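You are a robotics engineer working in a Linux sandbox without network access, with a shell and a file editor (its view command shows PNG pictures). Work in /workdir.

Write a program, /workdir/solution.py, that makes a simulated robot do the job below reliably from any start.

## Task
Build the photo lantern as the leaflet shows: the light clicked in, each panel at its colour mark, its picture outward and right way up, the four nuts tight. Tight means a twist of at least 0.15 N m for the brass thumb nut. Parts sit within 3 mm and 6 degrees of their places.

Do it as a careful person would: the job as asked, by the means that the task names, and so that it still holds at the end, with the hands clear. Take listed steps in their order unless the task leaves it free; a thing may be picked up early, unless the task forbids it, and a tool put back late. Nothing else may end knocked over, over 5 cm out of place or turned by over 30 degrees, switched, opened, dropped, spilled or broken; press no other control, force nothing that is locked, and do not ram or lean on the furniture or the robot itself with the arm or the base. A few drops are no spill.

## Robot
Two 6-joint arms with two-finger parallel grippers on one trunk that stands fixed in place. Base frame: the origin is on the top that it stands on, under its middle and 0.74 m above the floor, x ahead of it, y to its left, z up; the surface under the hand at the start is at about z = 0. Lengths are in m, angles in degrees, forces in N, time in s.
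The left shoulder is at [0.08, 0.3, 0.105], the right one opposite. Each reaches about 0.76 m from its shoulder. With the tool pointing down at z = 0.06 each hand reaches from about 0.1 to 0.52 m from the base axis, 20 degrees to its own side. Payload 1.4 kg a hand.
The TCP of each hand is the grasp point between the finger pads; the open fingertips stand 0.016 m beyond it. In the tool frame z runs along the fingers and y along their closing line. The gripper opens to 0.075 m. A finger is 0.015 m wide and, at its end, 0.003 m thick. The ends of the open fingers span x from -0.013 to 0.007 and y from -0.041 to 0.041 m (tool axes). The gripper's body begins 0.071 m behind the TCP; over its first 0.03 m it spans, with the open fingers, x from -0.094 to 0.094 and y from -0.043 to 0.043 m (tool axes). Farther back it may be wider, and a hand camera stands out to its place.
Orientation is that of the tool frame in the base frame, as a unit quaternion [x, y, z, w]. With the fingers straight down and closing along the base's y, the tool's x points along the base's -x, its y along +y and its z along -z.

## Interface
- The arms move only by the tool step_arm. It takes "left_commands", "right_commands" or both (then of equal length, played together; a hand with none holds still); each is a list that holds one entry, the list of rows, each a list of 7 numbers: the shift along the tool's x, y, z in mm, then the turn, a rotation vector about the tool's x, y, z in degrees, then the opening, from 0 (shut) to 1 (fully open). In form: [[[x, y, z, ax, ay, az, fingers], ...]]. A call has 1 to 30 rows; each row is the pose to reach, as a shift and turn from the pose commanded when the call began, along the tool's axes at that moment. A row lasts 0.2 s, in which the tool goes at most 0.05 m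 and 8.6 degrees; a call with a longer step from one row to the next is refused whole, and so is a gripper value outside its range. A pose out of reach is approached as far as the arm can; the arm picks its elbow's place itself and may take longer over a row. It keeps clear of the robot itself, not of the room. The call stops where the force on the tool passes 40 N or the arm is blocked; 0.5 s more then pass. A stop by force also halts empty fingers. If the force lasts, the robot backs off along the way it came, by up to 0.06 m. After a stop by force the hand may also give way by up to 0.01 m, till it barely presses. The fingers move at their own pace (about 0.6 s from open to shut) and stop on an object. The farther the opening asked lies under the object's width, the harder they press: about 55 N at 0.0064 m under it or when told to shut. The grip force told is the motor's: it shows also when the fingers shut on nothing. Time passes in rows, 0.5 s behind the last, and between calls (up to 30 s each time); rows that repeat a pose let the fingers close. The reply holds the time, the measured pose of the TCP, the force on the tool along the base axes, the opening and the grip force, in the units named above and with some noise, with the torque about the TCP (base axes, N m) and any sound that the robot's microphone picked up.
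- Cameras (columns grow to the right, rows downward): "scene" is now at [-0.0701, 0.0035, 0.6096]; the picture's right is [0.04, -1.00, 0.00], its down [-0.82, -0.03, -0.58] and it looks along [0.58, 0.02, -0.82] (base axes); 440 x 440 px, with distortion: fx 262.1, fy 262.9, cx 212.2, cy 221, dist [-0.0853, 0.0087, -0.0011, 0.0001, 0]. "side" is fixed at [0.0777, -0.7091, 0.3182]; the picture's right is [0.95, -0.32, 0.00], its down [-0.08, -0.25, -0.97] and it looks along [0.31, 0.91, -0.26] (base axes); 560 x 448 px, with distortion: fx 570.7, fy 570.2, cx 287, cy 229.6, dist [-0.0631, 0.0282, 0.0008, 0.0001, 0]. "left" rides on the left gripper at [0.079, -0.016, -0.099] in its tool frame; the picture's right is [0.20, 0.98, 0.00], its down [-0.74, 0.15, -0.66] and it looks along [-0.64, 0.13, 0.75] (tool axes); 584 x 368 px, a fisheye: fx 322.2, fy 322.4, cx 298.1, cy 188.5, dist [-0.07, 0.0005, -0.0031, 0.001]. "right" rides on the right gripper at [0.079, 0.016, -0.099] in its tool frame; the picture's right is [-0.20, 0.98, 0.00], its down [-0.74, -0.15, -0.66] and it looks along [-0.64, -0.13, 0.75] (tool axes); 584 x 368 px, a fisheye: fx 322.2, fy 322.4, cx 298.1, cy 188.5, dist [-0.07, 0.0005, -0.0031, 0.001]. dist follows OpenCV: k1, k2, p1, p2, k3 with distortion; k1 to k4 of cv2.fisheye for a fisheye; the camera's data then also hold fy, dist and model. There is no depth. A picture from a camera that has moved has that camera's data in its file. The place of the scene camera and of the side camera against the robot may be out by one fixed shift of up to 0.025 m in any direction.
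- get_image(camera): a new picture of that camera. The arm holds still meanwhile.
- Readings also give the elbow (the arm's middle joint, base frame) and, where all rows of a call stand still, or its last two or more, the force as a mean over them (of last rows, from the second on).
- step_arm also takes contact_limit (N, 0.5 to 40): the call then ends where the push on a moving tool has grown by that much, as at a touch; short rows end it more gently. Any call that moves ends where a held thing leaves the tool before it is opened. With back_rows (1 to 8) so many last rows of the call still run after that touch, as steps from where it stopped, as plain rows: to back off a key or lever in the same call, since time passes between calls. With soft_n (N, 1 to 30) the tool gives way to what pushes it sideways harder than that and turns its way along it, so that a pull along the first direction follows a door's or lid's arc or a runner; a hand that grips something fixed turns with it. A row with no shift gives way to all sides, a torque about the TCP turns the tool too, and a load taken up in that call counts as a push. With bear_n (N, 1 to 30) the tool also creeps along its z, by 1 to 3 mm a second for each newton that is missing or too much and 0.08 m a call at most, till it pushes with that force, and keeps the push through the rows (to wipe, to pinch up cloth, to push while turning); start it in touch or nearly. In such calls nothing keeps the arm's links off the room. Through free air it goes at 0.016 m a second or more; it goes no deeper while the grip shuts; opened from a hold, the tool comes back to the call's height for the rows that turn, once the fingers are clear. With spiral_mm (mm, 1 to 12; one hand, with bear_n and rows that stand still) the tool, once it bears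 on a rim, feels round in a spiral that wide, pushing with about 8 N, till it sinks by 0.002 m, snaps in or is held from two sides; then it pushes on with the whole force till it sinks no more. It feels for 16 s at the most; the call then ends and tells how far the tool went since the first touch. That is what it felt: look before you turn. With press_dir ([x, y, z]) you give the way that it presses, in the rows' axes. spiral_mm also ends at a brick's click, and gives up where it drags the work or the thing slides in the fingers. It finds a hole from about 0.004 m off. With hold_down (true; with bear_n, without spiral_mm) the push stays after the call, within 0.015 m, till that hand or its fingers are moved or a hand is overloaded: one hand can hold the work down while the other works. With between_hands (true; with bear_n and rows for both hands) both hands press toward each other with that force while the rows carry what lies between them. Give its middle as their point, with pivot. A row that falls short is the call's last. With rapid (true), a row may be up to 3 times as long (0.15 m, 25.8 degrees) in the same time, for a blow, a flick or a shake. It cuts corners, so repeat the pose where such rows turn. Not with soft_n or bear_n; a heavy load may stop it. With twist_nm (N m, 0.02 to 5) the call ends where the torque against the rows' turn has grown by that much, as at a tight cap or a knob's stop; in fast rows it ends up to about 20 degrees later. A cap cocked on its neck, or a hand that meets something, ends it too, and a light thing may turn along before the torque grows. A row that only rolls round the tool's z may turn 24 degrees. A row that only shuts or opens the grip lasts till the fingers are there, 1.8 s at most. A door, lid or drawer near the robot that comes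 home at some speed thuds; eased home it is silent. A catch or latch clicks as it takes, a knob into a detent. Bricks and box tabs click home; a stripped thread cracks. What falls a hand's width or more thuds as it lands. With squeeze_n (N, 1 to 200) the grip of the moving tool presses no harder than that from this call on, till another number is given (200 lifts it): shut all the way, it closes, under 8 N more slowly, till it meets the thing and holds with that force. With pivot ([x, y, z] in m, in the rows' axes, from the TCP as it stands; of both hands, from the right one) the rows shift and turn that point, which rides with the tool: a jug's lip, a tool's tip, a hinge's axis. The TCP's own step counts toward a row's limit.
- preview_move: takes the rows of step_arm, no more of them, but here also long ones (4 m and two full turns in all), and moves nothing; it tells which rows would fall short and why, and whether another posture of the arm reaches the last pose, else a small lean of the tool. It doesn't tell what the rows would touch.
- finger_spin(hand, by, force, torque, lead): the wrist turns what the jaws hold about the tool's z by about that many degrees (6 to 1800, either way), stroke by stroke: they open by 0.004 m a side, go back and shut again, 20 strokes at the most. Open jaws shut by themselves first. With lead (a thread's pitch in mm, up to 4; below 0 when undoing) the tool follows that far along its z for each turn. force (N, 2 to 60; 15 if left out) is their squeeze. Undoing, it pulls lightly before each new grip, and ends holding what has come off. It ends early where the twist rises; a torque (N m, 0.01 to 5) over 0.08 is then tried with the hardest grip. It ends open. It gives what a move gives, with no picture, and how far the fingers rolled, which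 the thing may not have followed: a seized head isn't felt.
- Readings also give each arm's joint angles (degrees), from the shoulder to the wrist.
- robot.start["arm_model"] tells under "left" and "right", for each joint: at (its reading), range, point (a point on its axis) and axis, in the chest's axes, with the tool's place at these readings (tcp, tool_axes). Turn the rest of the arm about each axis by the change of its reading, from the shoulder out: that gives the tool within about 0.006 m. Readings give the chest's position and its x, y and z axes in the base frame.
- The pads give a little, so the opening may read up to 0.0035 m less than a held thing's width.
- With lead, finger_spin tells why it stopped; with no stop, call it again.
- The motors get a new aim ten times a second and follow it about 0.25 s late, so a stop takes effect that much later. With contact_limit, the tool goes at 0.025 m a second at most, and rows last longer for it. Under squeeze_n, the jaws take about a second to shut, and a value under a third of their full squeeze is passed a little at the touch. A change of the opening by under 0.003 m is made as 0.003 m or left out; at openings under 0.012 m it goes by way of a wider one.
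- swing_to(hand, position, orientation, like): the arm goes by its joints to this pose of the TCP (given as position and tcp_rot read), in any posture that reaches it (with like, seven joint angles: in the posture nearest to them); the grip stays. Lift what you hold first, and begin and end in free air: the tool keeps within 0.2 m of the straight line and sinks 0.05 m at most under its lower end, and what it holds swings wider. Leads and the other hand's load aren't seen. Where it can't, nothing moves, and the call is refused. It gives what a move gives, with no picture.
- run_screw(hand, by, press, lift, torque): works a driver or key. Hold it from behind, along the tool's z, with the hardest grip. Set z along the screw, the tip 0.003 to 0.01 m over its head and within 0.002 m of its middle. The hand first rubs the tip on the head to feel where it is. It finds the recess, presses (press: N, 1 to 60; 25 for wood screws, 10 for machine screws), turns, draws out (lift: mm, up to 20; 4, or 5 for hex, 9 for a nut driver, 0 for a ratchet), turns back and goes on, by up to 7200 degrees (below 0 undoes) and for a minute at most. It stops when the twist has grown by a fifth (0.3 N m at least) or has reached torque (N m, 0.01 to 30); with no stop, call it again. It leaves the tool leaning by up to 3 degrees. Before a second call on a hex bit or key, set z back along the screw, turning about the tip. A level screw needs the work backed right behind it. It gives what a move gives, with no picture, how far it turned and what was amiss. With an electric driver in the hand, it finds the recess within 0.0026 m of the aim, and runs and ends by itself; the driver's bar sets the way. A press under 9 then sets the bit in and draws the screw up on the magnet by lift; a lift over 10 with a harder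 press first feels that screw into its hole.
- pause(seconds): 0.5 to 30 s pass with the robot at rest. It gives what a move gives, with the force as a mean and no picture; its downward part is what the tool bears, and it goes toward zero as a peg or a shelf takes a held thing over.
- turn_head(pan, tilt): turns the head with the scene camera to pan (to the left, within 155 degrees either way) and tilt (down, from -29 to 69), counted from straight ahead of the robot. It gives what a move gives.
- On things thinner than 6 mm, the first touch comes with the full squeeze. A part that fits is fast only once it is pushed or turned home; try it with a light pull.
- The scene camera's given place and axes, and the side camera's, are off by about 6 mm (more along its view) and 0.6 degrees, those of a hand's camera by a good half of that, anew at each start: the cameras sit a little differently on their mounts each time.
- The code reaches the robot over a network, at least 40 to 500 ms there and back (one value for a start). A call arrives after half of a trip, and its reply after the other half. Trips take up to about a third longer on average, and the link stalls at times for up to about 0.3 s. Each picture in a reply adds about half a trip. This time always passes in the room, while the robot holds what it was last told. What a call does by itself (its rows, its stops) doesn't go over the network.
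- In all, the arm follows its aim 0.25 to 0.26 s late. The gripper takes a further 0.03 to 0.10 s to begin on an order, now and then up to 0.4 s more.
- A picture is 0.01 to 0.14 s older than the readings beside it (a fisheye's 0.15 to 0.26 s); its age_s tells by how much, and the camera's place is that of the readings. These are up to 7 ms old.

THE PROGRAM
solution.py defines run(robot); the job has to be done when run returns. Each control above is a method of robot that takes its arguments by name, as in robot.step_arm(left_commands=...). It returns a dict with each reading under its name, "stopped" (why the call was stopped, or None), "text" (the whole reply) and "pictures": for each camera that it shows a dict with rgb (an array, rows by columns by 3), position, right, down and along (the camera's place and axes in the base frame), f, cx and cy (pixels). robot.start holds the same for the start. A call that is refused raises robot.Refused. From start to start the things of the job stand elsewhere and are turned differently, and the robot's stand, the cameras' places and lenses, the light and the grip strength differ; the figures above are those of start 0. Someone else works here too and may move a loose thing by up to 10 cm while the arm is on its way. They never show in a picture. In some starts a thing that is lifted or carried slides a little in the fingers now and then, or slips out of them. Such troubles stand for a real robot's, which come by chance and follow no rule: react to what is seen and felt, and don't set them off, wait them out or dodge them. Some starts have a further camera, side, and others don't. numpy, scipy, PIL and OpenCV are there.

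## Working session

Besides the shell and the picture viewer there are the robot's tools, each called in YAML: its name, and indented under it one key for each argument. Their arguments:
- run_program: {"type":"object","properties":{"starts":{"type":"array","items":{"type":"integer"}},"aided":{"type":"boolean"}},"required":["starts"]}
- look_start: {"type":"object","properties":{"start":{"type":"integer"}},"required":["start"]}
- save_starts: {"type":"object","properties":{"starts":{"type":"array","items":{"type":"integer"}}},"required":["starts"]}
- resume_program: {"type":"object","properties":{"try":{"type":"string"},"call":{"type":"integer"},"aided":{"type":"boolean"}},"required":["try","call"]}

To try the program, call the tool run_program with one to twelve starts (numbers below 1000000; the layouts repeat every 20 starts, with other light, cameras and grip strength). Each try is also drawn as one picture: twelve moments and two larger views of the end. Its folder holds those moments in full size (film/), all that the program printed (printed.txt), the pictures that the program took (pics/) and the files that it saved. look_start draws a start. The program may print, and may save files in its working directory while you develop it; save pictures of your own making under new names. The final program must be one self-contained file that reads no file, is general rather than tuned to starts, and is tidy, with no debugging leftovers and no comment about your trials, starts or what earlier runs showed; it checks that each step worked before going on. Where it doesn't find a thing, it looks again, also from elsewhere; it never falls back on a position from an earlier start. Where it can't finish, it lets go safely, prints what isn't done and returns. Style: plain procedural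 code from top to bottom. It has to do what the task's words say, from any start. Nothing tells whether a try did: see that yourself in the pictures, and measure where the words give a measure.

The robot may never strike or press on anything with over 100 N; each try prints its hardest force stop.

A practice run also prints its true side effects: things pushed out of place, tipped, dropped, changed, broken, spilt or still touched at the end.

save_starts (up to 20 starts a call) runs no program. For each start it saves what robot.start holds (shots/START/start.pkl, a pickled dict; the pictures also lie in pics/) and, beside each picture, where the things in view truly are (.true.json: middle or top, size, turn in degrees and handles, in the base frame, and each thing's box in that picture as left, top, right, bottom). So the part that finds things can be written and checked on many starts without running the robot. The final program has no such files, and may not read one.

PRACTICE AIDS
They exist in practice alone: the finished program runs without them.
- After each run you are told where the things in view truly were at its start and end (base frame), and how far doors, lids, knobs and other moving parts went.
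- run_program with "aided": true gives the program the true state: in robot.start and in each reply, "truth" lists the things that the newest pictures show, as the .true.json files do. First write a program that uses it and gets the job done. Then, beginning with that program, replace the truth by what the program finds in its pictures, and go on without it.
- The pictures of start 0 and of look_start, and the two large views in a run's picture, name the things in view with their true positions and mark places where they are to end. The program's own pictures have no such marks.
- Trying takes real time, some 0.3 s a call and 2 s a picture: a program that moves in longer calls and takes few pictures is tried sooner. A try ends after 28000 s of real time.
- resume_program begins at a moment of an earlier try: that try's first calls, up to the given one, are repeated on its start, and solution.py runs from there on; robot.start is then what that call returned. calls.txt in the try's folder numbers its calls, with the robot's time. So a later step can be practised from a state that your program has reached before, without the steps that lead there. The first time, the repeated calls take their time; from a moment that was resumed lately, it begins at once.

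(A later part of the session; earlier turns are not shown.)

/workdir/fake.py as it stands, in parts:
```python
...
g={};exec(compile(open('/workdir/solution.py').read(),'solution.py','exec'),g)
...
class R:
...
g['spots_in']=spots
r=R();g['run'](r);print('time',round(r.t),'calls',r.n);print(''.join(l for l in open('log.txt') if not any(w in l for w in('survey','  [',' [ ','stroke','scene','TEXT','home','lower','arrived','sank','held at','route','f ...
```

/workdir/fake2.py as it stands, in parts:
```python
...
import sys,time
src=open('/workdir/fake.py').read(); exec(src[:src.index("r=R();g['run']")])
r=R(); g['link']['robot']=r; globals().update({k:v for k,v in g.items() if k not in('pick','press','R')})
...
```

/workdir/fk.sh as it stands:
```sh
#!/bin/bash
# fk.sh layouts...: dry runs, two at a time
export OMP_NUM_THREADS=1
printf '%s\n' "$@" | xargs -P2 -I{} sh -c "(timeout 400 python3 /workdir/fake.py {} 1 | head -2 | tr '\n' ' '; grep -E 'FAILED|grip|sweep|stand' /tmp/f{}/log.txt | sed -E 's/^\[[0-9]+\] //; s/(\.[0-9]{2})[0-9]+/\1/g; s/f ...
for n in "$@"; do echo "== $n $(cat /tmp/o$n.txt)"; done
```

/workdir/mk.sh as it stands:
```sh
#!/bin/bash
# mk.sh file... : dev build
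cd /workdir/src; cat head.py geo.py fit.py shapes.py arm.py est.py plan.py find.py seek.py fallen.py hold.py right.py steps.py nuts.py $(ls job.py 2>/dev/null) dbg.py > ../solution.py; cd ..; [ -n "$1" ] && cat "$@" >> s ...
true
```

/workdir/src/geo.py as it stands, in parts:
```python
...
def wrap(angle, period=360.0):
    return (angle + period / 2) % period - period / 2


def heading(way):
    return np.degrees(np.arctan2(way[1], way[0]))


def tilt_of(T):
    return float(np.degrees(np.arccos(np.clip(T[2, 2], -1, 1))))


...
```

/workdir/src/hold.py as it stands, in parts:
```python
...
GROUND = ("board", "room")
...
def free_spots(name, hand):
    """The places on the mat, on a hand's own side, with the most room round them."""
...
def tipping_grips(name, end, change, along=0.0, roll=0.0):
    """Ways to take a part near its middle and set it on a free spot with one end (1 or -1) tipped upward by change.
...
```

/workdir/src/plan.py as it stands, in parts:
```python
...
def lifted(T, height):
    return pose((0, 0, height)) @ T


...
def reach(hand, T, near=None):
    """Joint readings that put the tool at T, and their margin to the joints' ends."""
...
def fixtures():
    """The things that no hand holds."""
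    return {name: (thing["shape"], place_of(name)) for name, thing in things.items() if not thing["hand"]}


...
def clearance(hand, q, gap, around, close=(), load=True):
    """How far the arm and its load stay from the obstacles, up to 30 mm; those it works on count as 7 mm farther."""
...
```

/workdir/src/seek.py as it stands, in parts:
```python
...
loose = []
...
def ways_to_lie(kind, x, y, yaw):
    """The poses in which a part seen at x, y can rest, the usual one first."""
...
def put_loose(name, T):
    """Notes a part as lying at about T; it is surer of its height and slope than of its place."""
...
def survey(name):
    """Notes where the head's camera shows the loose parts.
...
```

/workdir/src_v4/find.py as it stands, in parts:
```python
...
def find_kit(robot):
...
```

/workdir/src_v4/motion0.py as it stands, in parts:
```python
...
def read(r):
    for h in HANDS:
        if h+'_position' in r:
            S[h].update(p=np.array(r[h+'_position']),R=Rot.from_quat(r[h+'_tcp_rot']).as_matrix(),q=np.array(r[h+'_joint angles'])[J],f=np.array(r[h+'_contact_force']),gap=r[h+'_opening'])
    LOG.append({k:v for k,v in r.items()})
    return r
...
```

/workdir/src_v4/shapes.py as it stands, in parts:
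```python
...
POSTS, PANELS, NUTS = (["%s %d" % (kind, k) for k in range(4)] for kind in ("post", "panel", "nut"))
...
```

```bash
cd /workdir; cat src/shapes.py | sed -n 1,201p
```

```text
# ---------------------------------------------------------------- the kit and the gripper

# The kit's frame has its origin on the table under the middle of the base, and x toward the leaflet.
SIDES = {"green": 0, "blue": 90, "red": 180, "yellow": 270}
RODS = rect(0, 0, 45, 45)
PINS = rect(93, 185, 31, 35)
STANDS = rect(60.5, -206, 33, 54)
MAT_TOP, FLOOR, BASE_TOP, RING_TOP, ROD_TOP = 10.0, 22.0, 25.3, 29.25, 126.0
LIGHT_SEAT, POST_TOP, ROOF_TOP = 26.5, 113.0, 118.0
POSTS, PANELS, NUTS = (["%s %d" % (kind, k) for k in range(4)] for kind in ("post", "panel", "nut"))
POST_HEIGHT, PANEL_HEIGHT, NUT_HEIGHT, NUT_WIDTH, ROOF_PLATE = 91.0, 87.7, 17.0, 22.9, 5.0
# A finger from its tip back: z, x of its sloping edge, y of its pad and y of its back.
FINGER_PROFILE = np.array([(14.7, -5.5, -0.15, 2.8), (0.5, -18.7, 0, 5.3), (-12.5, -30.4, 0.75, 7.65),
                           (-29.5, -46.1, 1.85, 14.75), (-44.5, -60, 2.8, 21)])
FINGER_FRONT = 5.5


def board_shape():
    shape = new_shape()
    add_outline(shape, rect(22.2, 0, 132.7, 317.5), MAT_TOP, DARK, 15)
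    add_outline(shape, rect(0, 0, 67.9, 67.9), 17.9, DARK, 7, FAR)
    add_outline(shape, rect(0, 0, 67.9, 67.9), MAT_TOP, DARK, 7, NEAR)
    add_block(shape, rect(0, 0, 67.9, 67.9), MAT_TOP, 17.9)
    add_block(shape, rect(22, 0, 135, 320), 0, MAT_TOP - 0.3)
    for x, y in STANDS:
        add_block(shape, rect(x, y, 8, 30), MAT_TOP, 24)
    for x, y in PINS:
        add_block(shape, rect(x, y, 2, 2), MAT_TOP, 28)
    return shape


def room_shape():
    """The table, and the space that the leaflet takes behind the board."""
    shape = new_shape()
    add_block(shape, rect(0, 0, 900, 900), -30, -0.5)
    add_solid(shape, [(x, y, z) for x, z in ((174, 0), (310, 300), (480, 0)) for y in (-300, 300)])
    return shape


def robot_shape():
    """In the robot's frame: the space round its feet and its mast that it keeps its hands out of."""
    shape = new_shape()
    for y, radius, height in ((300, 80, 140), (-300, 80, 140), (0, 48, 600)):
        add_block(shape, ring(60 * abs(y) / 300, y, radius, 12), 0, height)
    return shape


def base_shape(roofed=False):
    """Under the roof little is seen of it but the ends of its rods, which then get more edges."""
    shape = new_shape()
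    for colour, yaw in SIDES.items():
        add_outline(shape, rect(55.4, 0, 5.45, 23.9) @ turn(yaw)[:2, :2].T, 26.3, TINTS[colour])
    add_outline(shape, rect(0, 0, 59.55, 59.55), BASE_TOP, WARM, 7, FAR)
    add_block(shape, rect(0, 0, 59.55, 59.55), MAT_TOP, BASE_TOP - 0.5)
    add_circle(shape, 0, 0, RING_TOP, 26.15, COOL, 24, FAR)
    add_circle(shape, 0, 0, BASE_TOP, 26.15, COOL, 24, NEAR)
    add_circle(shape, 0, 0, RING_TOP, 22.2, WARM, 24, NEAR)
    add_circle(shape, 0, 0, BASE_TOP, 22.2, WARM, 24, FAR)
    for x, y in RODS:
        add_barrel(shape, x, y, BASE_TOP, 112, 2, thin=True)
        add_barrel(shape, x, y, 112, ROD_TOP - 1, 2, thin=True)
        if roofed:
            add_circle(shape, x, y, ROD_TOP, 2, ANY, 12)
            shape["barrels"] += [(x, y, z, z + 3.5, 2, ANY, False) for z in (119, 120.5, 122)]
    return shape


def light_shape():
    """Like every part, it has its origin in the middle of its foot."""
    shape = new_shape()
    add_circle(shape, 0, 0, 15.2, 21.95, ANY, 28)
    add_circle(shape, 0, 0, 0, 21.95, ANY, 28)
    add_barrel(shape, 0, 0, 0, 15.2, 21.95)
    add_circle(shape, 0, 0, 20.1, 17.5, ANY, 16, NEAR)
    add_block(shape, ring(0, 0, 17), 15.2, 19.3)
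    shape["domes"].append((19.5, 17.2, 3.0))
    return shape


def post_shape():
    """Its corners are bevelled, and each face has a dark slot."""
    shape = new_shape()
    top = np.array([0, 0, POST_HEIGHT])
    quarter = np.array([(10, 2.3, 0), (10, 9.3, 0), (9.3, 10, 0), (2.3, 10, 0), (2.3, 6.1, 0), (-2.3, 6.1, 0)])
    corners = []
    for R in map(turn, (0, 90, 180, 270)):
        points = quarter @ R.T
        corners += [points[1, :2], points[2, :2]]
        for k in (0, 2, 4):
            inward = unit(np.cross((0, 0, 1), points[k + 1] - points[k]))
            add_line(shape, points[k] + top, points[k + 1] + top, inward, ANY, 3, margin=0.4)
            if k < 4:
                add_line(shape, points[k], points[k + 1], (0, 0, 1), ANY, 3)
        for k, face in ((1, (1, 0, 0)), (1, (0.7, 0.7, 0)), (2, (0.7, 0.7, 0)), (2, (0, 1, 0))):
            add_line(shape, points[k], points[k] + top, -R @ face, ANY, 7, FAR)
        for y in (2.3, -2.3):
            add_line(shape, R @ (10, y, 0), R @ (10, y, 0) + top, R @ (0, -np.sign(y), 0), DARK, 9)
    add_circle(shape, 0, 0, POST_HEIGHT, 2.8, DARK, 8)
    add_block(shape, corners, 0, POST_HEIGHT)
    return shape


def panel_shape():
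    """Its picture faces along x."""
    shape = new_shape()
    add_box(shape, rect(0, 0, 1.45, 38.4), 0, PANEL_HEIGHT, ANY, 5)
    return shape


def roof_shape():
    shape = new_shape()
    add_box(shape, rect(0, 0, 59.7, 59.7), 0, ROOF_PLATE, ANY, 8)
    for x, y in RODS:
        add_circle(shape, x, y, ROOF_PLATE, 3.3, ANY, 10)
    add_outline(shape, rect(0, 0, 29, 29), ROOF_PLATE, ANY, 10)
    add_solid(shape, [(*c, ROOF_PLATE) for c in rect(0, 0, 28.5, 28.5)] + [(*c, 15) for c in rect(0, 0, 5, 5)])
    for z, r, side in ((36.1, 6.9, BOTH), (33.2, 9.95, BOTH), (23.3, 9.95, NEAR)):
        add_circle(shape, 0, 0, z, r, ANY, 12, side)
    add_barrel(shape, 0, 0, 23.3, 33.2, 9.95)
    add_block(shape, ring(0, 0, 6.5, 8), 15, 36)
    return shape


def nut_shape():
    shape = new_shape()
    for z, r in ((NUT_HEIGHT, 11.45), (7.1, 11.45), (0, 6.0)):
        add_circle(shape, 0, 0, z, r, ANY, 24 if r > 10 else 14)
    for z in (0, NUT_HEIGHT):
        add_circle(shape, 0, 0, z, 2.7, DARK, 8)
    add_barrel(shape, 0, 0, 7.1, NUT_HEIGHT, 11.45)
    add_barrel(shape, 0, 0, 0, 7.1, 6.0)
    return shape


# For each kind of part: its shape; the height of its grip and its width there; whether it has flat faces there;
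# how much wider the fingers open for it and from how high they come down; and the doubt of its pose (mm, degrees)
# where it lies and where it belongs.
KINDS = {
    "light": dict(shape=light_shape(), grip=15.5, width=44.0, flat=False, spare=14.0, rise=35.0,
                  doubt=(3, 3, 0.2, 0.2, 0.2, 0.1), seat=(0.5, 0.5, 1, 1.5, 1.5, 0.1)),
    "post": dict(shape=post_shape(), grip=45.5, width=20.0, flat=True, spare=14.0, rise=45.0,
                 doubt=(1, 1, 0.2, 0.3, 0.3, 2), seat=(0.6, 0.6, 0.5, 0.4, 0.4, 2)),
    "panel": dict(shape=panel_shape(), grip=70.0, width=3.0, flat=True, spare=14.0, rise=32.0,
                  doubt=(1, 1.5, 0.2, 0.2, 1.5, 1), seat=(0.5, 0.6, 1, 0.2, 0.3, 0.5)),
    "roof": dict(shape=roof_shape(), grip=29.0, width=20.0, flat=False, spare=14.0, rise=35.0,
                 doubt=(2, 2, 1, 1, 1, 2), seat=(0.8, 0.8, 1, 0.5, 0.5, 0.8)),
    "nut": dict(shape=nut_shape(), grip=12.0, width=NUT_WIDTH, flat=False, spare=10.0, rise=30.0,
                doubt=(2, 2, 0.3, 0.3, 0.3, 1), seat=(0.5, 0.5, 1.5, 0.7, 0.7, 0.1))}


def kind_of(name):
    return name.split()[0]


def open_fingers_shape(gap):
    """The silhouettes of both fingers, as a hand's own camera sees them when they are open."""
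    shape = new_shape()
    for side in (1, -1):
        inner = [(x, side * (gap / 2 + pad), z) for z, x, pad, _ in FINGER_PROFILE[:4]]
        outer = [(FINGER_FRONT, side * (gap / 2 + back), z) for z, _, _, back in FINGER_PROFILE]
        for chain_of_points, way in ((inner, side), (outer, -side)):
            for a, b in zip(chain_of_points, chain_of_points[1:]):
                add_line(shape, a, b, (0, way, 0), ANY, 3.5)
        tip = (FINGER_FRONT, inner[0][1], inner[0][2])
        add_line(shape, tip, inner[0], (0, 0, -1), ANY, 3)
        add_line(shape, tip, outer[0], (0, 0, -1))
    return shape


def finger_shape(side):
    """In the tool's axes, with its pad at y = 0."""
    shape = new_shape()
    rows = [*FINGER_PROFILE, (-50, -94, 3, 24), (-62, -94, 3, 25)]
    for part in (rows[:3], rows[2:5], rows[4:]):
        add_solid(shape, [(x, side * y, z) for z, far, pad, back in part
                          for x in (FINGER_FRONT, far) for y in (pad, back)])
    return shape


def wrist_shape():
    shape = new_shape()
    add_block(shape, rect(-44, 0, 50, 43), -87, -61)
    add_block(shape, ring(-44, 0, 32, 8), -200, -87)
    return shape


def camera_shape(y):
    shape = new_shape()
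    add_solid(shape, [(x, y * k + dy, z) for x, k in ((-15, 0), (75, 1)) for dy in (-8, 8) for z in (-121, -108)])
    add_solid(shape, [(x, y + dy, z) for x, z in ((63, -113), (85, -93), (106, -113), (85, -134)) for dy in (-18, 18)])
    return shape


def joint_shape():
    """A ball that holds a joint's motor or a length of the forearm."""
    shape = new_shape()
    add_solid(shape, [(*c, z) for z, r in ((-48, 20), (-20, 50), (20, 50), (48, 20)) for c in ring(0, 0, r, 8)])
    shape["points"] = shape["points"][::6]
    return shape
```

```bash
cd /workdir; cat src/seek.py
```

```text
# ---------------------------------------------------------------- finding the loose parts

# The parts that have no known place, as the pins and the stands are for the posts and the panels.
loose = []
# For each panel, the looks of its picture as it stood in its stand.
faces = {}
CELL, MAP_HEIGHT = 2.0, 16.0
MAP = np.stack(np.meshgrid(np.arange(-260, 240, CELL), np.arange(-470, 471, CELL), indexing="ij"), -1)


def table_map(pic, T):
    """A picture with the kit at T in its camera, redrawn as a map of the table: red, green and blue."""
    image = sample(pic["rgb"], project(pic, carry(T, np.dstack([MAP, np.full(MAP.shape[:2], MAP_HEIGHT)]))))
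    return cv2.split(image.astype(np.float32) + 6)


def shifted(image, x, y):
    return sample(image, np.indices(image.shape).transpose(1, 2, 0)[..., ::-1] + np.array([y, x]) / CELL)


def blob_score(image, radius, around):
    """How far round spots stand out from nearly all their surroundings."""
    outside = np.sort([shifted(cv2.GaussianBlur(image, (0, 0), 1.2), x, y) for x, y in ring(0, 0, around, 10)], 0)
    return cv2.GaussianBlur(image, (0, 0), radius / CELL / 2) - outside[-3]


def nut_score(red, green, blue):
    brass = (green - blue) / (green + blue) * np.clip((red / green - 1) * 8, 0, 1) * np.clip(green / red * 5 - 2, 0, 1)
    return blob_score(brass, 9, 20) / 0.16, 0 * red


def light_score(red, green, blue):
    white = np.log(np.minimum(green, blue))
    return blob_score(np.maximum(white, np.median(white[90:200, 80:390])), 17, 33) / 0.3, 0 * red


def roof_score(red, green, blue):
    """How well a brown square, at its best turn, stands out along its rim."""
    brown = cv2.GaussianBlur(np.minimum((red - green) / (red + green), (green - blue) / (green + blue)), (0, 0), 1)
    scores = []
    for yaw in range(0, 90, 5):
        rim = [(R @ (54, y), R @ (66, y)) for R in (turn(yaw + k * 90)[:2, :2] for k in range(4)) for y in (-45, 0, 45)]
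        total = sum(np.clip((shifted(brown, *a) - shifted(brown, *b)) / 0.05, -0.5, 1) for a, b in rim)
        scores.append(cv2.GaussianBlur(total / 7, (0, 0), 1.5))
    return np.max(scores, 0), np.argmax(scores, 0) * 5.0


# For each kind of loose part: its score, the height of what is seen of it, and its least distance to another.
LOOKS = {"roof": (roof_score, 6, 90), "light": (light_score, 19, 40), "nut": (nut_score, 13, 21)}
# The other ways in which the round parts can rest: their slope, and the height of their middle.
RESTS = {"light": ((180, 14), (90, 22), (45, 22)), "nut": ((180, 7), (90, 11.4), (52.5, 10.9))}


def ground_at(kind, x, y, margin=0.0):
    """The height of what a kind of part would lie on: the table, the mat, the base or the roof."""
    middle = {"roof": MAT_TOP, "nut": MAT_TOP if "roof" in loose else ROOF_TOP}.get(kind, BASE_TOP)
    on_mat = (abs(x - 22.2) < 135 + margin) & (abs(y) < 320 + margin)
    return np.where(np.maximum(abs(x), abs(y)) < 60 + margin, middle, MAT_TOP * on_mat)[()]


def ways_to_lie(kind, x, y, yaw):
    """The poses in which a part seen at x, y can rest, the usual one first."""
    lies = [pose(R=turn(yaw))]
    if kind == "post":
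        lies += [pose((0, 0, 10), turn(yaw) @ rot((0, 90, 0))) @ pose((0, 0, -POST_HEIGHT / 2))]
    if kind in RESTS:
        lies += [pose((0, 0, height), turn(way) @ rot((0, slope, 0))) @ pose((0, 0, -10))
                 for slope, height in RESTS[kind] for way in range(0, 360 if slope < 180 else 1, 30)]
    levels = dict.fromkeys(ground_at(kind, x, y, margin) for margin in ((20,) if kind == "roof" else (0, 8, -8)))
    return [pose((x, y, z)) @ lie for lie in lies for z in levels]


def put_loose(name, T):
    """Notes a part as lying at about T; it is surer of its height and slope than of its place."""
    kind = kind_of(name)
    shape = KINDS[kind]["shape"]
    middle = shape["centre"] if KINDS[kind]["flat"] else (0, 0, 5 if kind == "roof" else 10)
    x, y, _ = carry(T, middle)
    uneven = ground_at(kind, x, y, shape["radius"] / 2) != ground_at(kind, x, y, -shape["radius"] / 2)
    slope = 4 if uneven or KINDS[kind]["flat"] and tilt_of(T) > 25 else 0.4
    spin = 3 if kind in ("roof", "post", "panel") else 10 if abs(T[2, 2]) < 0.8 else 0.1
    put(name, T, along_axes(T, (4, 4, slope / 2, slope, slope, spin)), None, shape, middle)


def known_in(T):
    return {name: (thing["shape"], T @ place_of(name)) for name, thing in things.items() if name not in BOUNDS}


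def spots_in(pic, T, kind):
    """The places (x, y, turn, score) at which a kind of part seems to lie, the likeliest first."""
    score_of, height, apart = LOOKS[kind]
    score, yaw = score_of(*table_map(pic, T))
    known, eye = known_in(T), inv(T)[:3, 3]
    twins = [part for name, part in known.items() if kind_of(name) == kind]
    spots = []
    while score.max() > 1 and len(spots) < 8:
        cell = np.unravel_index(score.argmax(), score.shape)
        way = (*MAP[cell], MAP_HEIGHT) - eye
        for level in (ROOF_TOP, BASE_TOP, MAT_TOP, 0):
            point = eye + way * (level + height - eye[2]) / way[2]
            if ground_at(kind, *point[:2], 3) >= level:
                break
        around = carry(T, np.c_[ring(*point[:2], height / 2, 8), np.full(8, point[2])])
        shown = in_picture(pic, project(pic, around))
        shown &= ~hidden(around, all_but(known), margin=1) & ~hidden(around * 2, twins, margin=3)
        if shown.sum() > 3 and room_at(point[None], "room") > 0 and room_at(point[None], "robot") > -20:
            spots.append(np.r_[point[:2], yaw[cell], score[cell]])
        score[np.linalg.norm(MAP - MAP[cell], axis=2) < apart] = 0
    log("   spots", kind, np.array(spots[:5])[:, [0, 1, 3]].round(1).tolist() if spots else "")  #DBG
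    return spots


def overview():
    """Swings both arms aside and takes a picture with the head's camera; gives it with the kit's pose in it."""
    for hand in HANDS:
        rest(hand, 40)
    pic = dict(link["robot"].get_image(camera="scene")["pictures"]["scene"])
    return pic, align_scene(pic)


def survey(name):
    """Notes where the head's camera shows the loose parts.

    Gives the picture, the kit's pose in it, and the likely spots for the named part."""
    pic, T = overview()
    names = [part for part in dict.fromkeys([name, *loose]) if kind_of(part) in LOOKS]
    for part in names:
        things.pop(part, None)
    spots = {}
    for kind in LOOKS:
        sought = [part for part in names if kind_of(part) == kind]
        spots[kind] = spots_in(pic, T, kind) if sought else []
        for part, spot in zip(sought, spots[kind]):
            put_loose(part, ways_to_lie(kind, *spot[:3])[0])
    return pic, T, spots.get(kind_of(name))


def inspect(name, poses, least=0.55):
    """Looks closely whether a part lies in one of these poses, and notes the best; no other part may be taken for it."""
    put_loose(name, poses[0])
    shape = things[name]["shape"]
    target = carry(poses[0], shape["centre"])
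    for hand in nearest_hands(target):
        rest(other(hand))
        if not go_and_watch(hand, target, [name], (), np.array([135, 165, 205, 255, 315]) + shape["radius"]):
            continue
        pic = look(hand)
        sight([pic], "board")
        blockers = all_but(blockers_for(hand), name)
        shares = []
        DBG["mute"] = True  #DBG
        for T in poses:
            put_loose(name, T)
            shares.append(match([(pic, blockers)], name)[0])
        DBG["mute"] = False  #DBG
        log("   inspect", name, int(np.argmax(shares)), np.sort(shares)[::-1][:4])  #DBG
        put_loose(name, poses[int(np.argmax(shares))])
        if max(shares) > least and sight([pic], name, doubt_of(name, (2, 2, 3, 8, 8, 1))):
            middle = carry(place_of(name), [shape["centre"]])
            return all(room_at(middle, part) > 0 for part in things if part not in (name, *loose, *BOUNDS))
        put_loose(name, poses[0])
    return False


def view_from(hand, target, aside=0.0):
    """A picture of the table round target from a hand's camera, with the kit's pose in it; None if out of reach."""
    rest(other(hand))
    for lean, away in ((12, 270), (25, 290), (40, 310), (55, 330)):
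        try:
            travel(hand, view_pose(hand, target, facing(bearing(hand, target) + aside, lean), away), OPEN)
        except Failed:
            continue
        pic = look(hand)
        sight([pic], "board")
        return pic, inv(tool(hand) @ mount_of(hand))


def find_loose(name):
    """Finds the light, the roof or a nut with the head's camera, or else with the hands' from all round."""
    kind, looked_at = kind_of(name), []
    for target in (None, None, None, (-60, -170), (-60, 170), (70, -130), (70, 130), (-30, -330), (-30, 330),
                   (-140, 0), (0, 0), None):
        if target is None:
            spots = survey(name)[2]
        else:
            things.pop(name, None)
            view = view_from(nearest_hands(target)[0], np.array([*target, MAT_TOP]))
            spots = spots_in(*view, kind) if view else []
        spots = [spot for spot in spots if all(np.hypot(*(spot - each)[:2]) > 10 for each in looked_at)]
        for spot in spots[:2 if target else 1]:
            looked_at.append(spot)
            for part in loose:
                if kind_of(part) == kind and part in things and np.hypot(*(place_of(part)[:2, 3] - spot[:2])) < 12:
                    del things[part]
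            if inspect(name, ways_to_lie(kind, *spot[:3])):
                return True
    return False


def face_in(pic, T, blockers):
    """The pixels of a grid on the picture of a panel at T in the camera, and which of them are in view."""
    points = carry(T, [(1.5, y, z) for z in np.arange(6, 83, 2) for y in np.arange(-32, 33, 2)])
    uv = project(pic, points)
    return uv[None], in_picture(pic, uv) & ~hidden(points, blockers, margin=2, skip=3) & (inv(T)[0, 3] > 0.3 * np.linalg.norm(T[:3, 3]))


def pattern_of(pic, uv):
    """The detail of a panel's picture, without the shading across it."""
    light = np.log(sample(colours(pic), uv)[0, :, 0] + 0.01).reshape(39, 33)
    return (cv2.GaussianBlur(light, (0, 0), 0.8) - cv2.GaussianBlur(light, (0, 0), 5)).ravel()


def read_panels():
    """Looks at the panels in their stands, tells them apart by colour, and keeps how each picture looks upright."""
    counts = np.zeros((len(PANELS), len(SIDES)))
    for n, target in enumerate([(60, -152, 60), (60, -260, 60), None, (60, -206, 90)]):
        view = overview() if target is None else view_from("right", np.array(target))
        if view:
            pic, T = view
            masks = colour_masks(pic)
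            for k, name in enumerate(PANELS):
                if target and sight([pic], name):
                    T = inv(tool("right") @ mount_of("right"))
                parts = blockers_for("right") if target else known_in(T)
                uv, shown = face_in(pic, parts[name][1], all_but(parts, name))
                counts[k] += [sample(masks[colour], uv)[0, shown].sum() for colour in SIDES]
                faces.setdefault(name, []).append((pattern_of(pic, uv), shown))
        shares = counts / (counts.sum(1, keepdims=True) + 50)
        log("panel colours", shares.ravel(), [f[-1][1].mean().round(2) for f in faces.values()])  #DBG
        colours_found = linear_sum_assignment(-shares)[1]
        if n and np.sort(shares[range(len(PANELS)), colours_found])[1] > 0.55:
            return {list(SIDES)[k]: name for k, name in zip(colours_found, PANELS)}
    raise Failed("the panels' colours couldn't be told apart")
```

```bash
cd /workdir; cat > t59.py <<'E'
import sys,time
sys.argv=['x','16']
src=open('/workdir/fake.py').read(); exec(src[:src.index("r=R();g['run']")])
r=R(); g['link']['robot']=r; globals().update({k:v for k,v in g.items() if k not in('pick','press','R')})
find_kit(r); loose.extend(['light','roof',*NUTS]); survey('light')
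for (x,y,tilt,hd) in ((55,-105,90,0),(-17,-170,45,60),(129,52,90,-120),(29,198,45,90),(106,-80,45,150)):
    T=[w for w in ways_to_lie('light',x,y,0) if abs(tilt_of(w)-tilt)<1 and abs(wrap(heading(w[:3,2])-hd))<1][0]
    put_loose('light',T); print(x,y,tilt,hd,len(free_spots('light','left')),len(free_spots('light','right')))
    around=fixtures(); seen=set()
    for ch in (0,tilt-6):
      for hand,G,goal in tipping_grips('light',1,ch):
        k=(hand,G.tobytes())
        if k in seen: continue
        seen.add(k); q,m=reach(hand,T@G)
        if m>0:
            c={n:round(clearance(hand,q,56,{n:p},('light',*GROUND),False),1) for n,p in around.items()}
            m2=reach(hand,lifted(T@G,35))[1]
            print('  ',ch,hand,(T@G)[:3,2].round(2),round(m),round(m2),{n:float(v) for n,v in c.items() if v<9})
E
OMP_NUM_THREADS=1 python3 t59.py 2>&1 | cut -c1-150 | head -70
```

```text
55 -105 90 0 3 3
   0 right [ 0.37  0.   -0.93] 50 42 {'base': 4.9, 'panel 0': -0.3, 'panel 1': -3.4}
   0 right [ 0.17  0.   -0.98] 35 27 {'base': 4.8, 'panel 0': -7.0}
   0 right [ 0.53  0.   -0.85] 58 55 {'base': 4.8, 'panel 1': -5.5}
   0 right [ 0.  0. -1.] 22 15 {'base': 6.5, 'panel 0': -4.4}
   0 right [-0.21  0.   -0.98] 6 -2 {'panel 0': -5.6}
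   0 right [ 0.67  0.   -0.74] 48 53 {'base': 4.7, 'panel 1': -3.9}
   0 right [ 0.81  0.   -0.59] 36 41 {'base': 5.1, 'panel 1': -5.1}
   0 left [ 0.53  0.   -0.85] 29 19 {'base': 4.8, 'panel 1': -5.5}
   0 left [ 0.67  0.   -0.74] 43 36 {'base': 4.7, 'panel 1': -3.9}
   0 left [ 0.81  0.   -0.59] 42 42 {'base': 5.1, 'panel 1': -5.1}
-17 -170 45 60 3 3
   0 right [ 0.19  0.32 -0.93] 48 40 {'panel 1': -4.1, 'panel 2': 7.9}
   0 right [ 0.09  0.15 -0.98] 39 31 {'panel 1': -7.1}
   0 right [ 0.26  0.46 -0.85] 40 47 {'panel 1': -3.6, 'panel 2': 8.2}
   0 right [ 0.  0. -1.] 30 22 {'panel 1': -7.7}
   0 right [-0.1  -0.18 -0.98] 19 12 {'panel 1': -6.2}
   0 right [ 0.33  0.58 -0.74] 33 39 {'panel 1': -0.7, 'panel 2': 8.3}
   0 right [ 0.4   0.7  -0.59] 24 30 {'panel 1': 4.9, 'panel 2': 8.4, 'nut 0': -6.2}
   0 right [-0.22 -0.38 -0.9 ] 7 0 {'base': -1.7, 'panel 1': -12.6}
   0 left [-0.26 -0.46 -0.85] 15 -180 {'base': -11.5, 'panel 1': -7.7}
   0 left [-0.33 -0.58 -0.74] 32 22 {'base': -6.5, 'panel 1': -11.0}
   0 left [-0.4  -0.7  -0.59] 39 39 {'base': -5.5, 'board': 8.4, 'panel 1': -12.8}
   0 left [-0.1  -0.18 -0.98] 3 -180 {'panel 1': -6.2}
   0 left [-0.22 -0.38 -0.9 ] 5 5 {'base': 7.4, 'panel 1': -12.6}
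   39 right [-0.15 -0.25 -0.96] 15 8 {'panel 1': -10.5}
   39 right [-0.24 -0.42 -0.87] 4 -3 {'base': -5.5, 'panel 1': -12.7}
   39 right [-0.06 -0.11 -0.99] 24 16 {'panel 1': -7.0}
   39 right [ 0.03  0.05 -1.  ] 33 25 {'panel 1': -8.7}
   39 right [ 0.13  0.22 -0.97] 43 35 {'panel 1': -5.2, 'panel 2': 7.8}
   39 left [-0.44 -0.76 -0.48] 32 32 {'base': -7.4, 'board': 2.4, 'room': 7.4, 'panel 1': -12.5}
   39 left [-0.38 -0.65 -0.66] 41 33 {'base': -4.1, 'panel 1': -13.0}
   39 left [-0.47 -0.82 -0.33] 23 23 {'base': -22.6, 'board': 2.2, 'room': -7.5, 'panel 1': -12.9}
   39 left [-0.31 -0.55 -0.78] 27 17 {'base': -8.1, 'panel 1': -8.6}
   39 left [-0.49 -0.86 -0.16] 15 15 {'base': -22.2, 'board': 2.4, 'room': -7.6, 'panel 1': -8.3}
   39 left [-0.5  -0.86  0.05] 12 12 {'base': -23.1, 'board': 2.3, 'room': -7.4, 'panel 1': -4.0}
   39 left [-0.15 -0.25 -0.96] 4 -180 {'panel 1': -10.5}
   39 left [-0.24 -0.42 -0.87] 5 5 {'base': 2.7, 'panel 1': -12.8}
   39 left [-0.31 -0.55 -0.78] 5 5 {'base': -20.6, 'panel 1': -12.2}
   39 left [-0.39 -0.67 -0.63] 4 4 {'base': -22.9, 'board': -0.3, 'room': 8.1, 'panel 1': -12.9}
129 52 90 -120 3 3
   0 left [ 0.19  0.32 -0.93] 2 -13 {}
   0 left [ 0.09  0.15 -0.98] 6 -5 {'post 3': 2.0}
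   0 left [ 0.  0. -1.] 8 -2 {'room': 4.5, 'post 3': -8.5}
   0 left [-0.1  -0.18 -0.98] 9 0 {'room': -8.4, 'post 3': -8.5}
   0 left [-0.22 -0.38 -0.9 ] 8 0 {'room': -21.8, 'post 3': -8.5}
   0 left [-0.19 -0.32 -0.93] 8 -2 {}
   0 left [-0.09 -0.15 -0.98] 8 -3 {}
   0 left [-0.26 -0.46 -0.85] 7 -3 {}
   0 left [-0. -0. -1.] 6 -6 {}
   0 left [ 0.1   0.18 -0.98] 2 -180 {'base': 8.4}
   0 left [-0.33 -0.58 -0.74] 4 -6 {'room': -3.2}
   0 right [ 0.19  0.32 -0.93] 34 25 {'base': -11.8}
   0 right [ 0.26  0.46 -0.85] 53 46 {'base': -2.5}
   0 right [ 0.33  0.58 -0.74] 71 64 {'base': 0.7}
   0 right [ 0.4   0.7  -0.59] 67 67 {'base': -5.1, 'board': 6.3}
   84 right [ 0.37  0.64 -0.67] 69 69 {'base': 1.7}
29 198 45 90 3 3
   0 left [-0.   -0.37 -0.93] 37 29 {'post 1': -9.6, 'post 2': 6.8}
   0 left [-0.   -0.17 -0.98] 33 25 {'post 1': -8.7, 'post 2': -4.8}
   0 left [-0.   -0.53 -0.85] 39 31 {'post 1': -8.8}
   0 left [-0. -0. -1.] 29 21 {'post 1': 0.6, 'post 2': -8.9}
   0 left [ 0.    0.21 -0.98] 23 15 {'post 1': -0.7, 'post 2': -9.8}
   0 left [-0.   -0.67 -0.74] 36 32 {'post 1': -9.2}
   0 left [-0.   -0.81 -0.59] 29 29 {'post 1': -8.5}
   0 left [ 0.    0.44 -0.9 ] 14 7 {'base': -0.3, 'post 1': -1.8, 'post 2': -12.8}
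   0 left [ 0.    0.37 -0.93] 1 1 {'base': 8.0, 'post 1': -9.2, 'post 2': 5.6}
   0 left [ 0.    0.17 -0.98] 8 8 {'post 1': -9.2}
   0 left [ 0.  0. -1.] 14 14 {'post 1': -8.7}
   0 left [-0.   -0.21 -0.98] 20 20 {'post 1': -9.7}
```

```bash
cd /workdir; ./mk.sh; time ./fk.sh 0 8 | cut -c1-900; cp -r src src_v5
```

```text
== 0 The lantern is built. time 1091 calls 612 light 1.0 left |post 1 1.0 left |post 2 1.0 left |post 0 1.0 left |post 3 1.0 left |panel 0 1.0 right |stand 1.0 [ -30. -125. 10. 0. 0. 130.14]|panel 2 1.0 right |stand 1.0 [ -30. -125. 10. 0. 0. -49.86]|panel 1 1.0 left |panel 3 1.0 right |roof 1.0 left |nut 0 1.0 right |sweep right 42. 114.69..-15.31|nut 1 1.0 right |sweep right 24. 106.86..-23.14|nut 2 1.0 right |sweep right 24. 123.69..-6.31|nut 3 1.0 right |sweep right 24. 126.33..-23.67|
== 8 The lantern is built. time 1081 calls 612 light 1.0 left |post 1 1.0 left |post 2 1.0 left |post 0 1.0 left |post 3 1.0 left |panel 0 0.75 right |stand 1.0 [ -30. -125. 10. 0. 0. 136.39]|panel 2 1.0 right |stand 1.0 [ -30. -125. 10. 0. 0. -43.61]|panel 1 1.0 left |panel 3 1.0 right |roof 1.0 left |nut 0 1.0 left |sweep left 24. 46.18..-103.82|nut 1 1.0 right |sweep right 30. 111.5..-18.5|nut 2 1.0 right |sweep right 36. 126.79..-3.21|nut 3 1.0 right |sweep right 24. 130.77..-19.23|
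real	1m30.518s
user	2m25.408s
sys	0m1.054s
```

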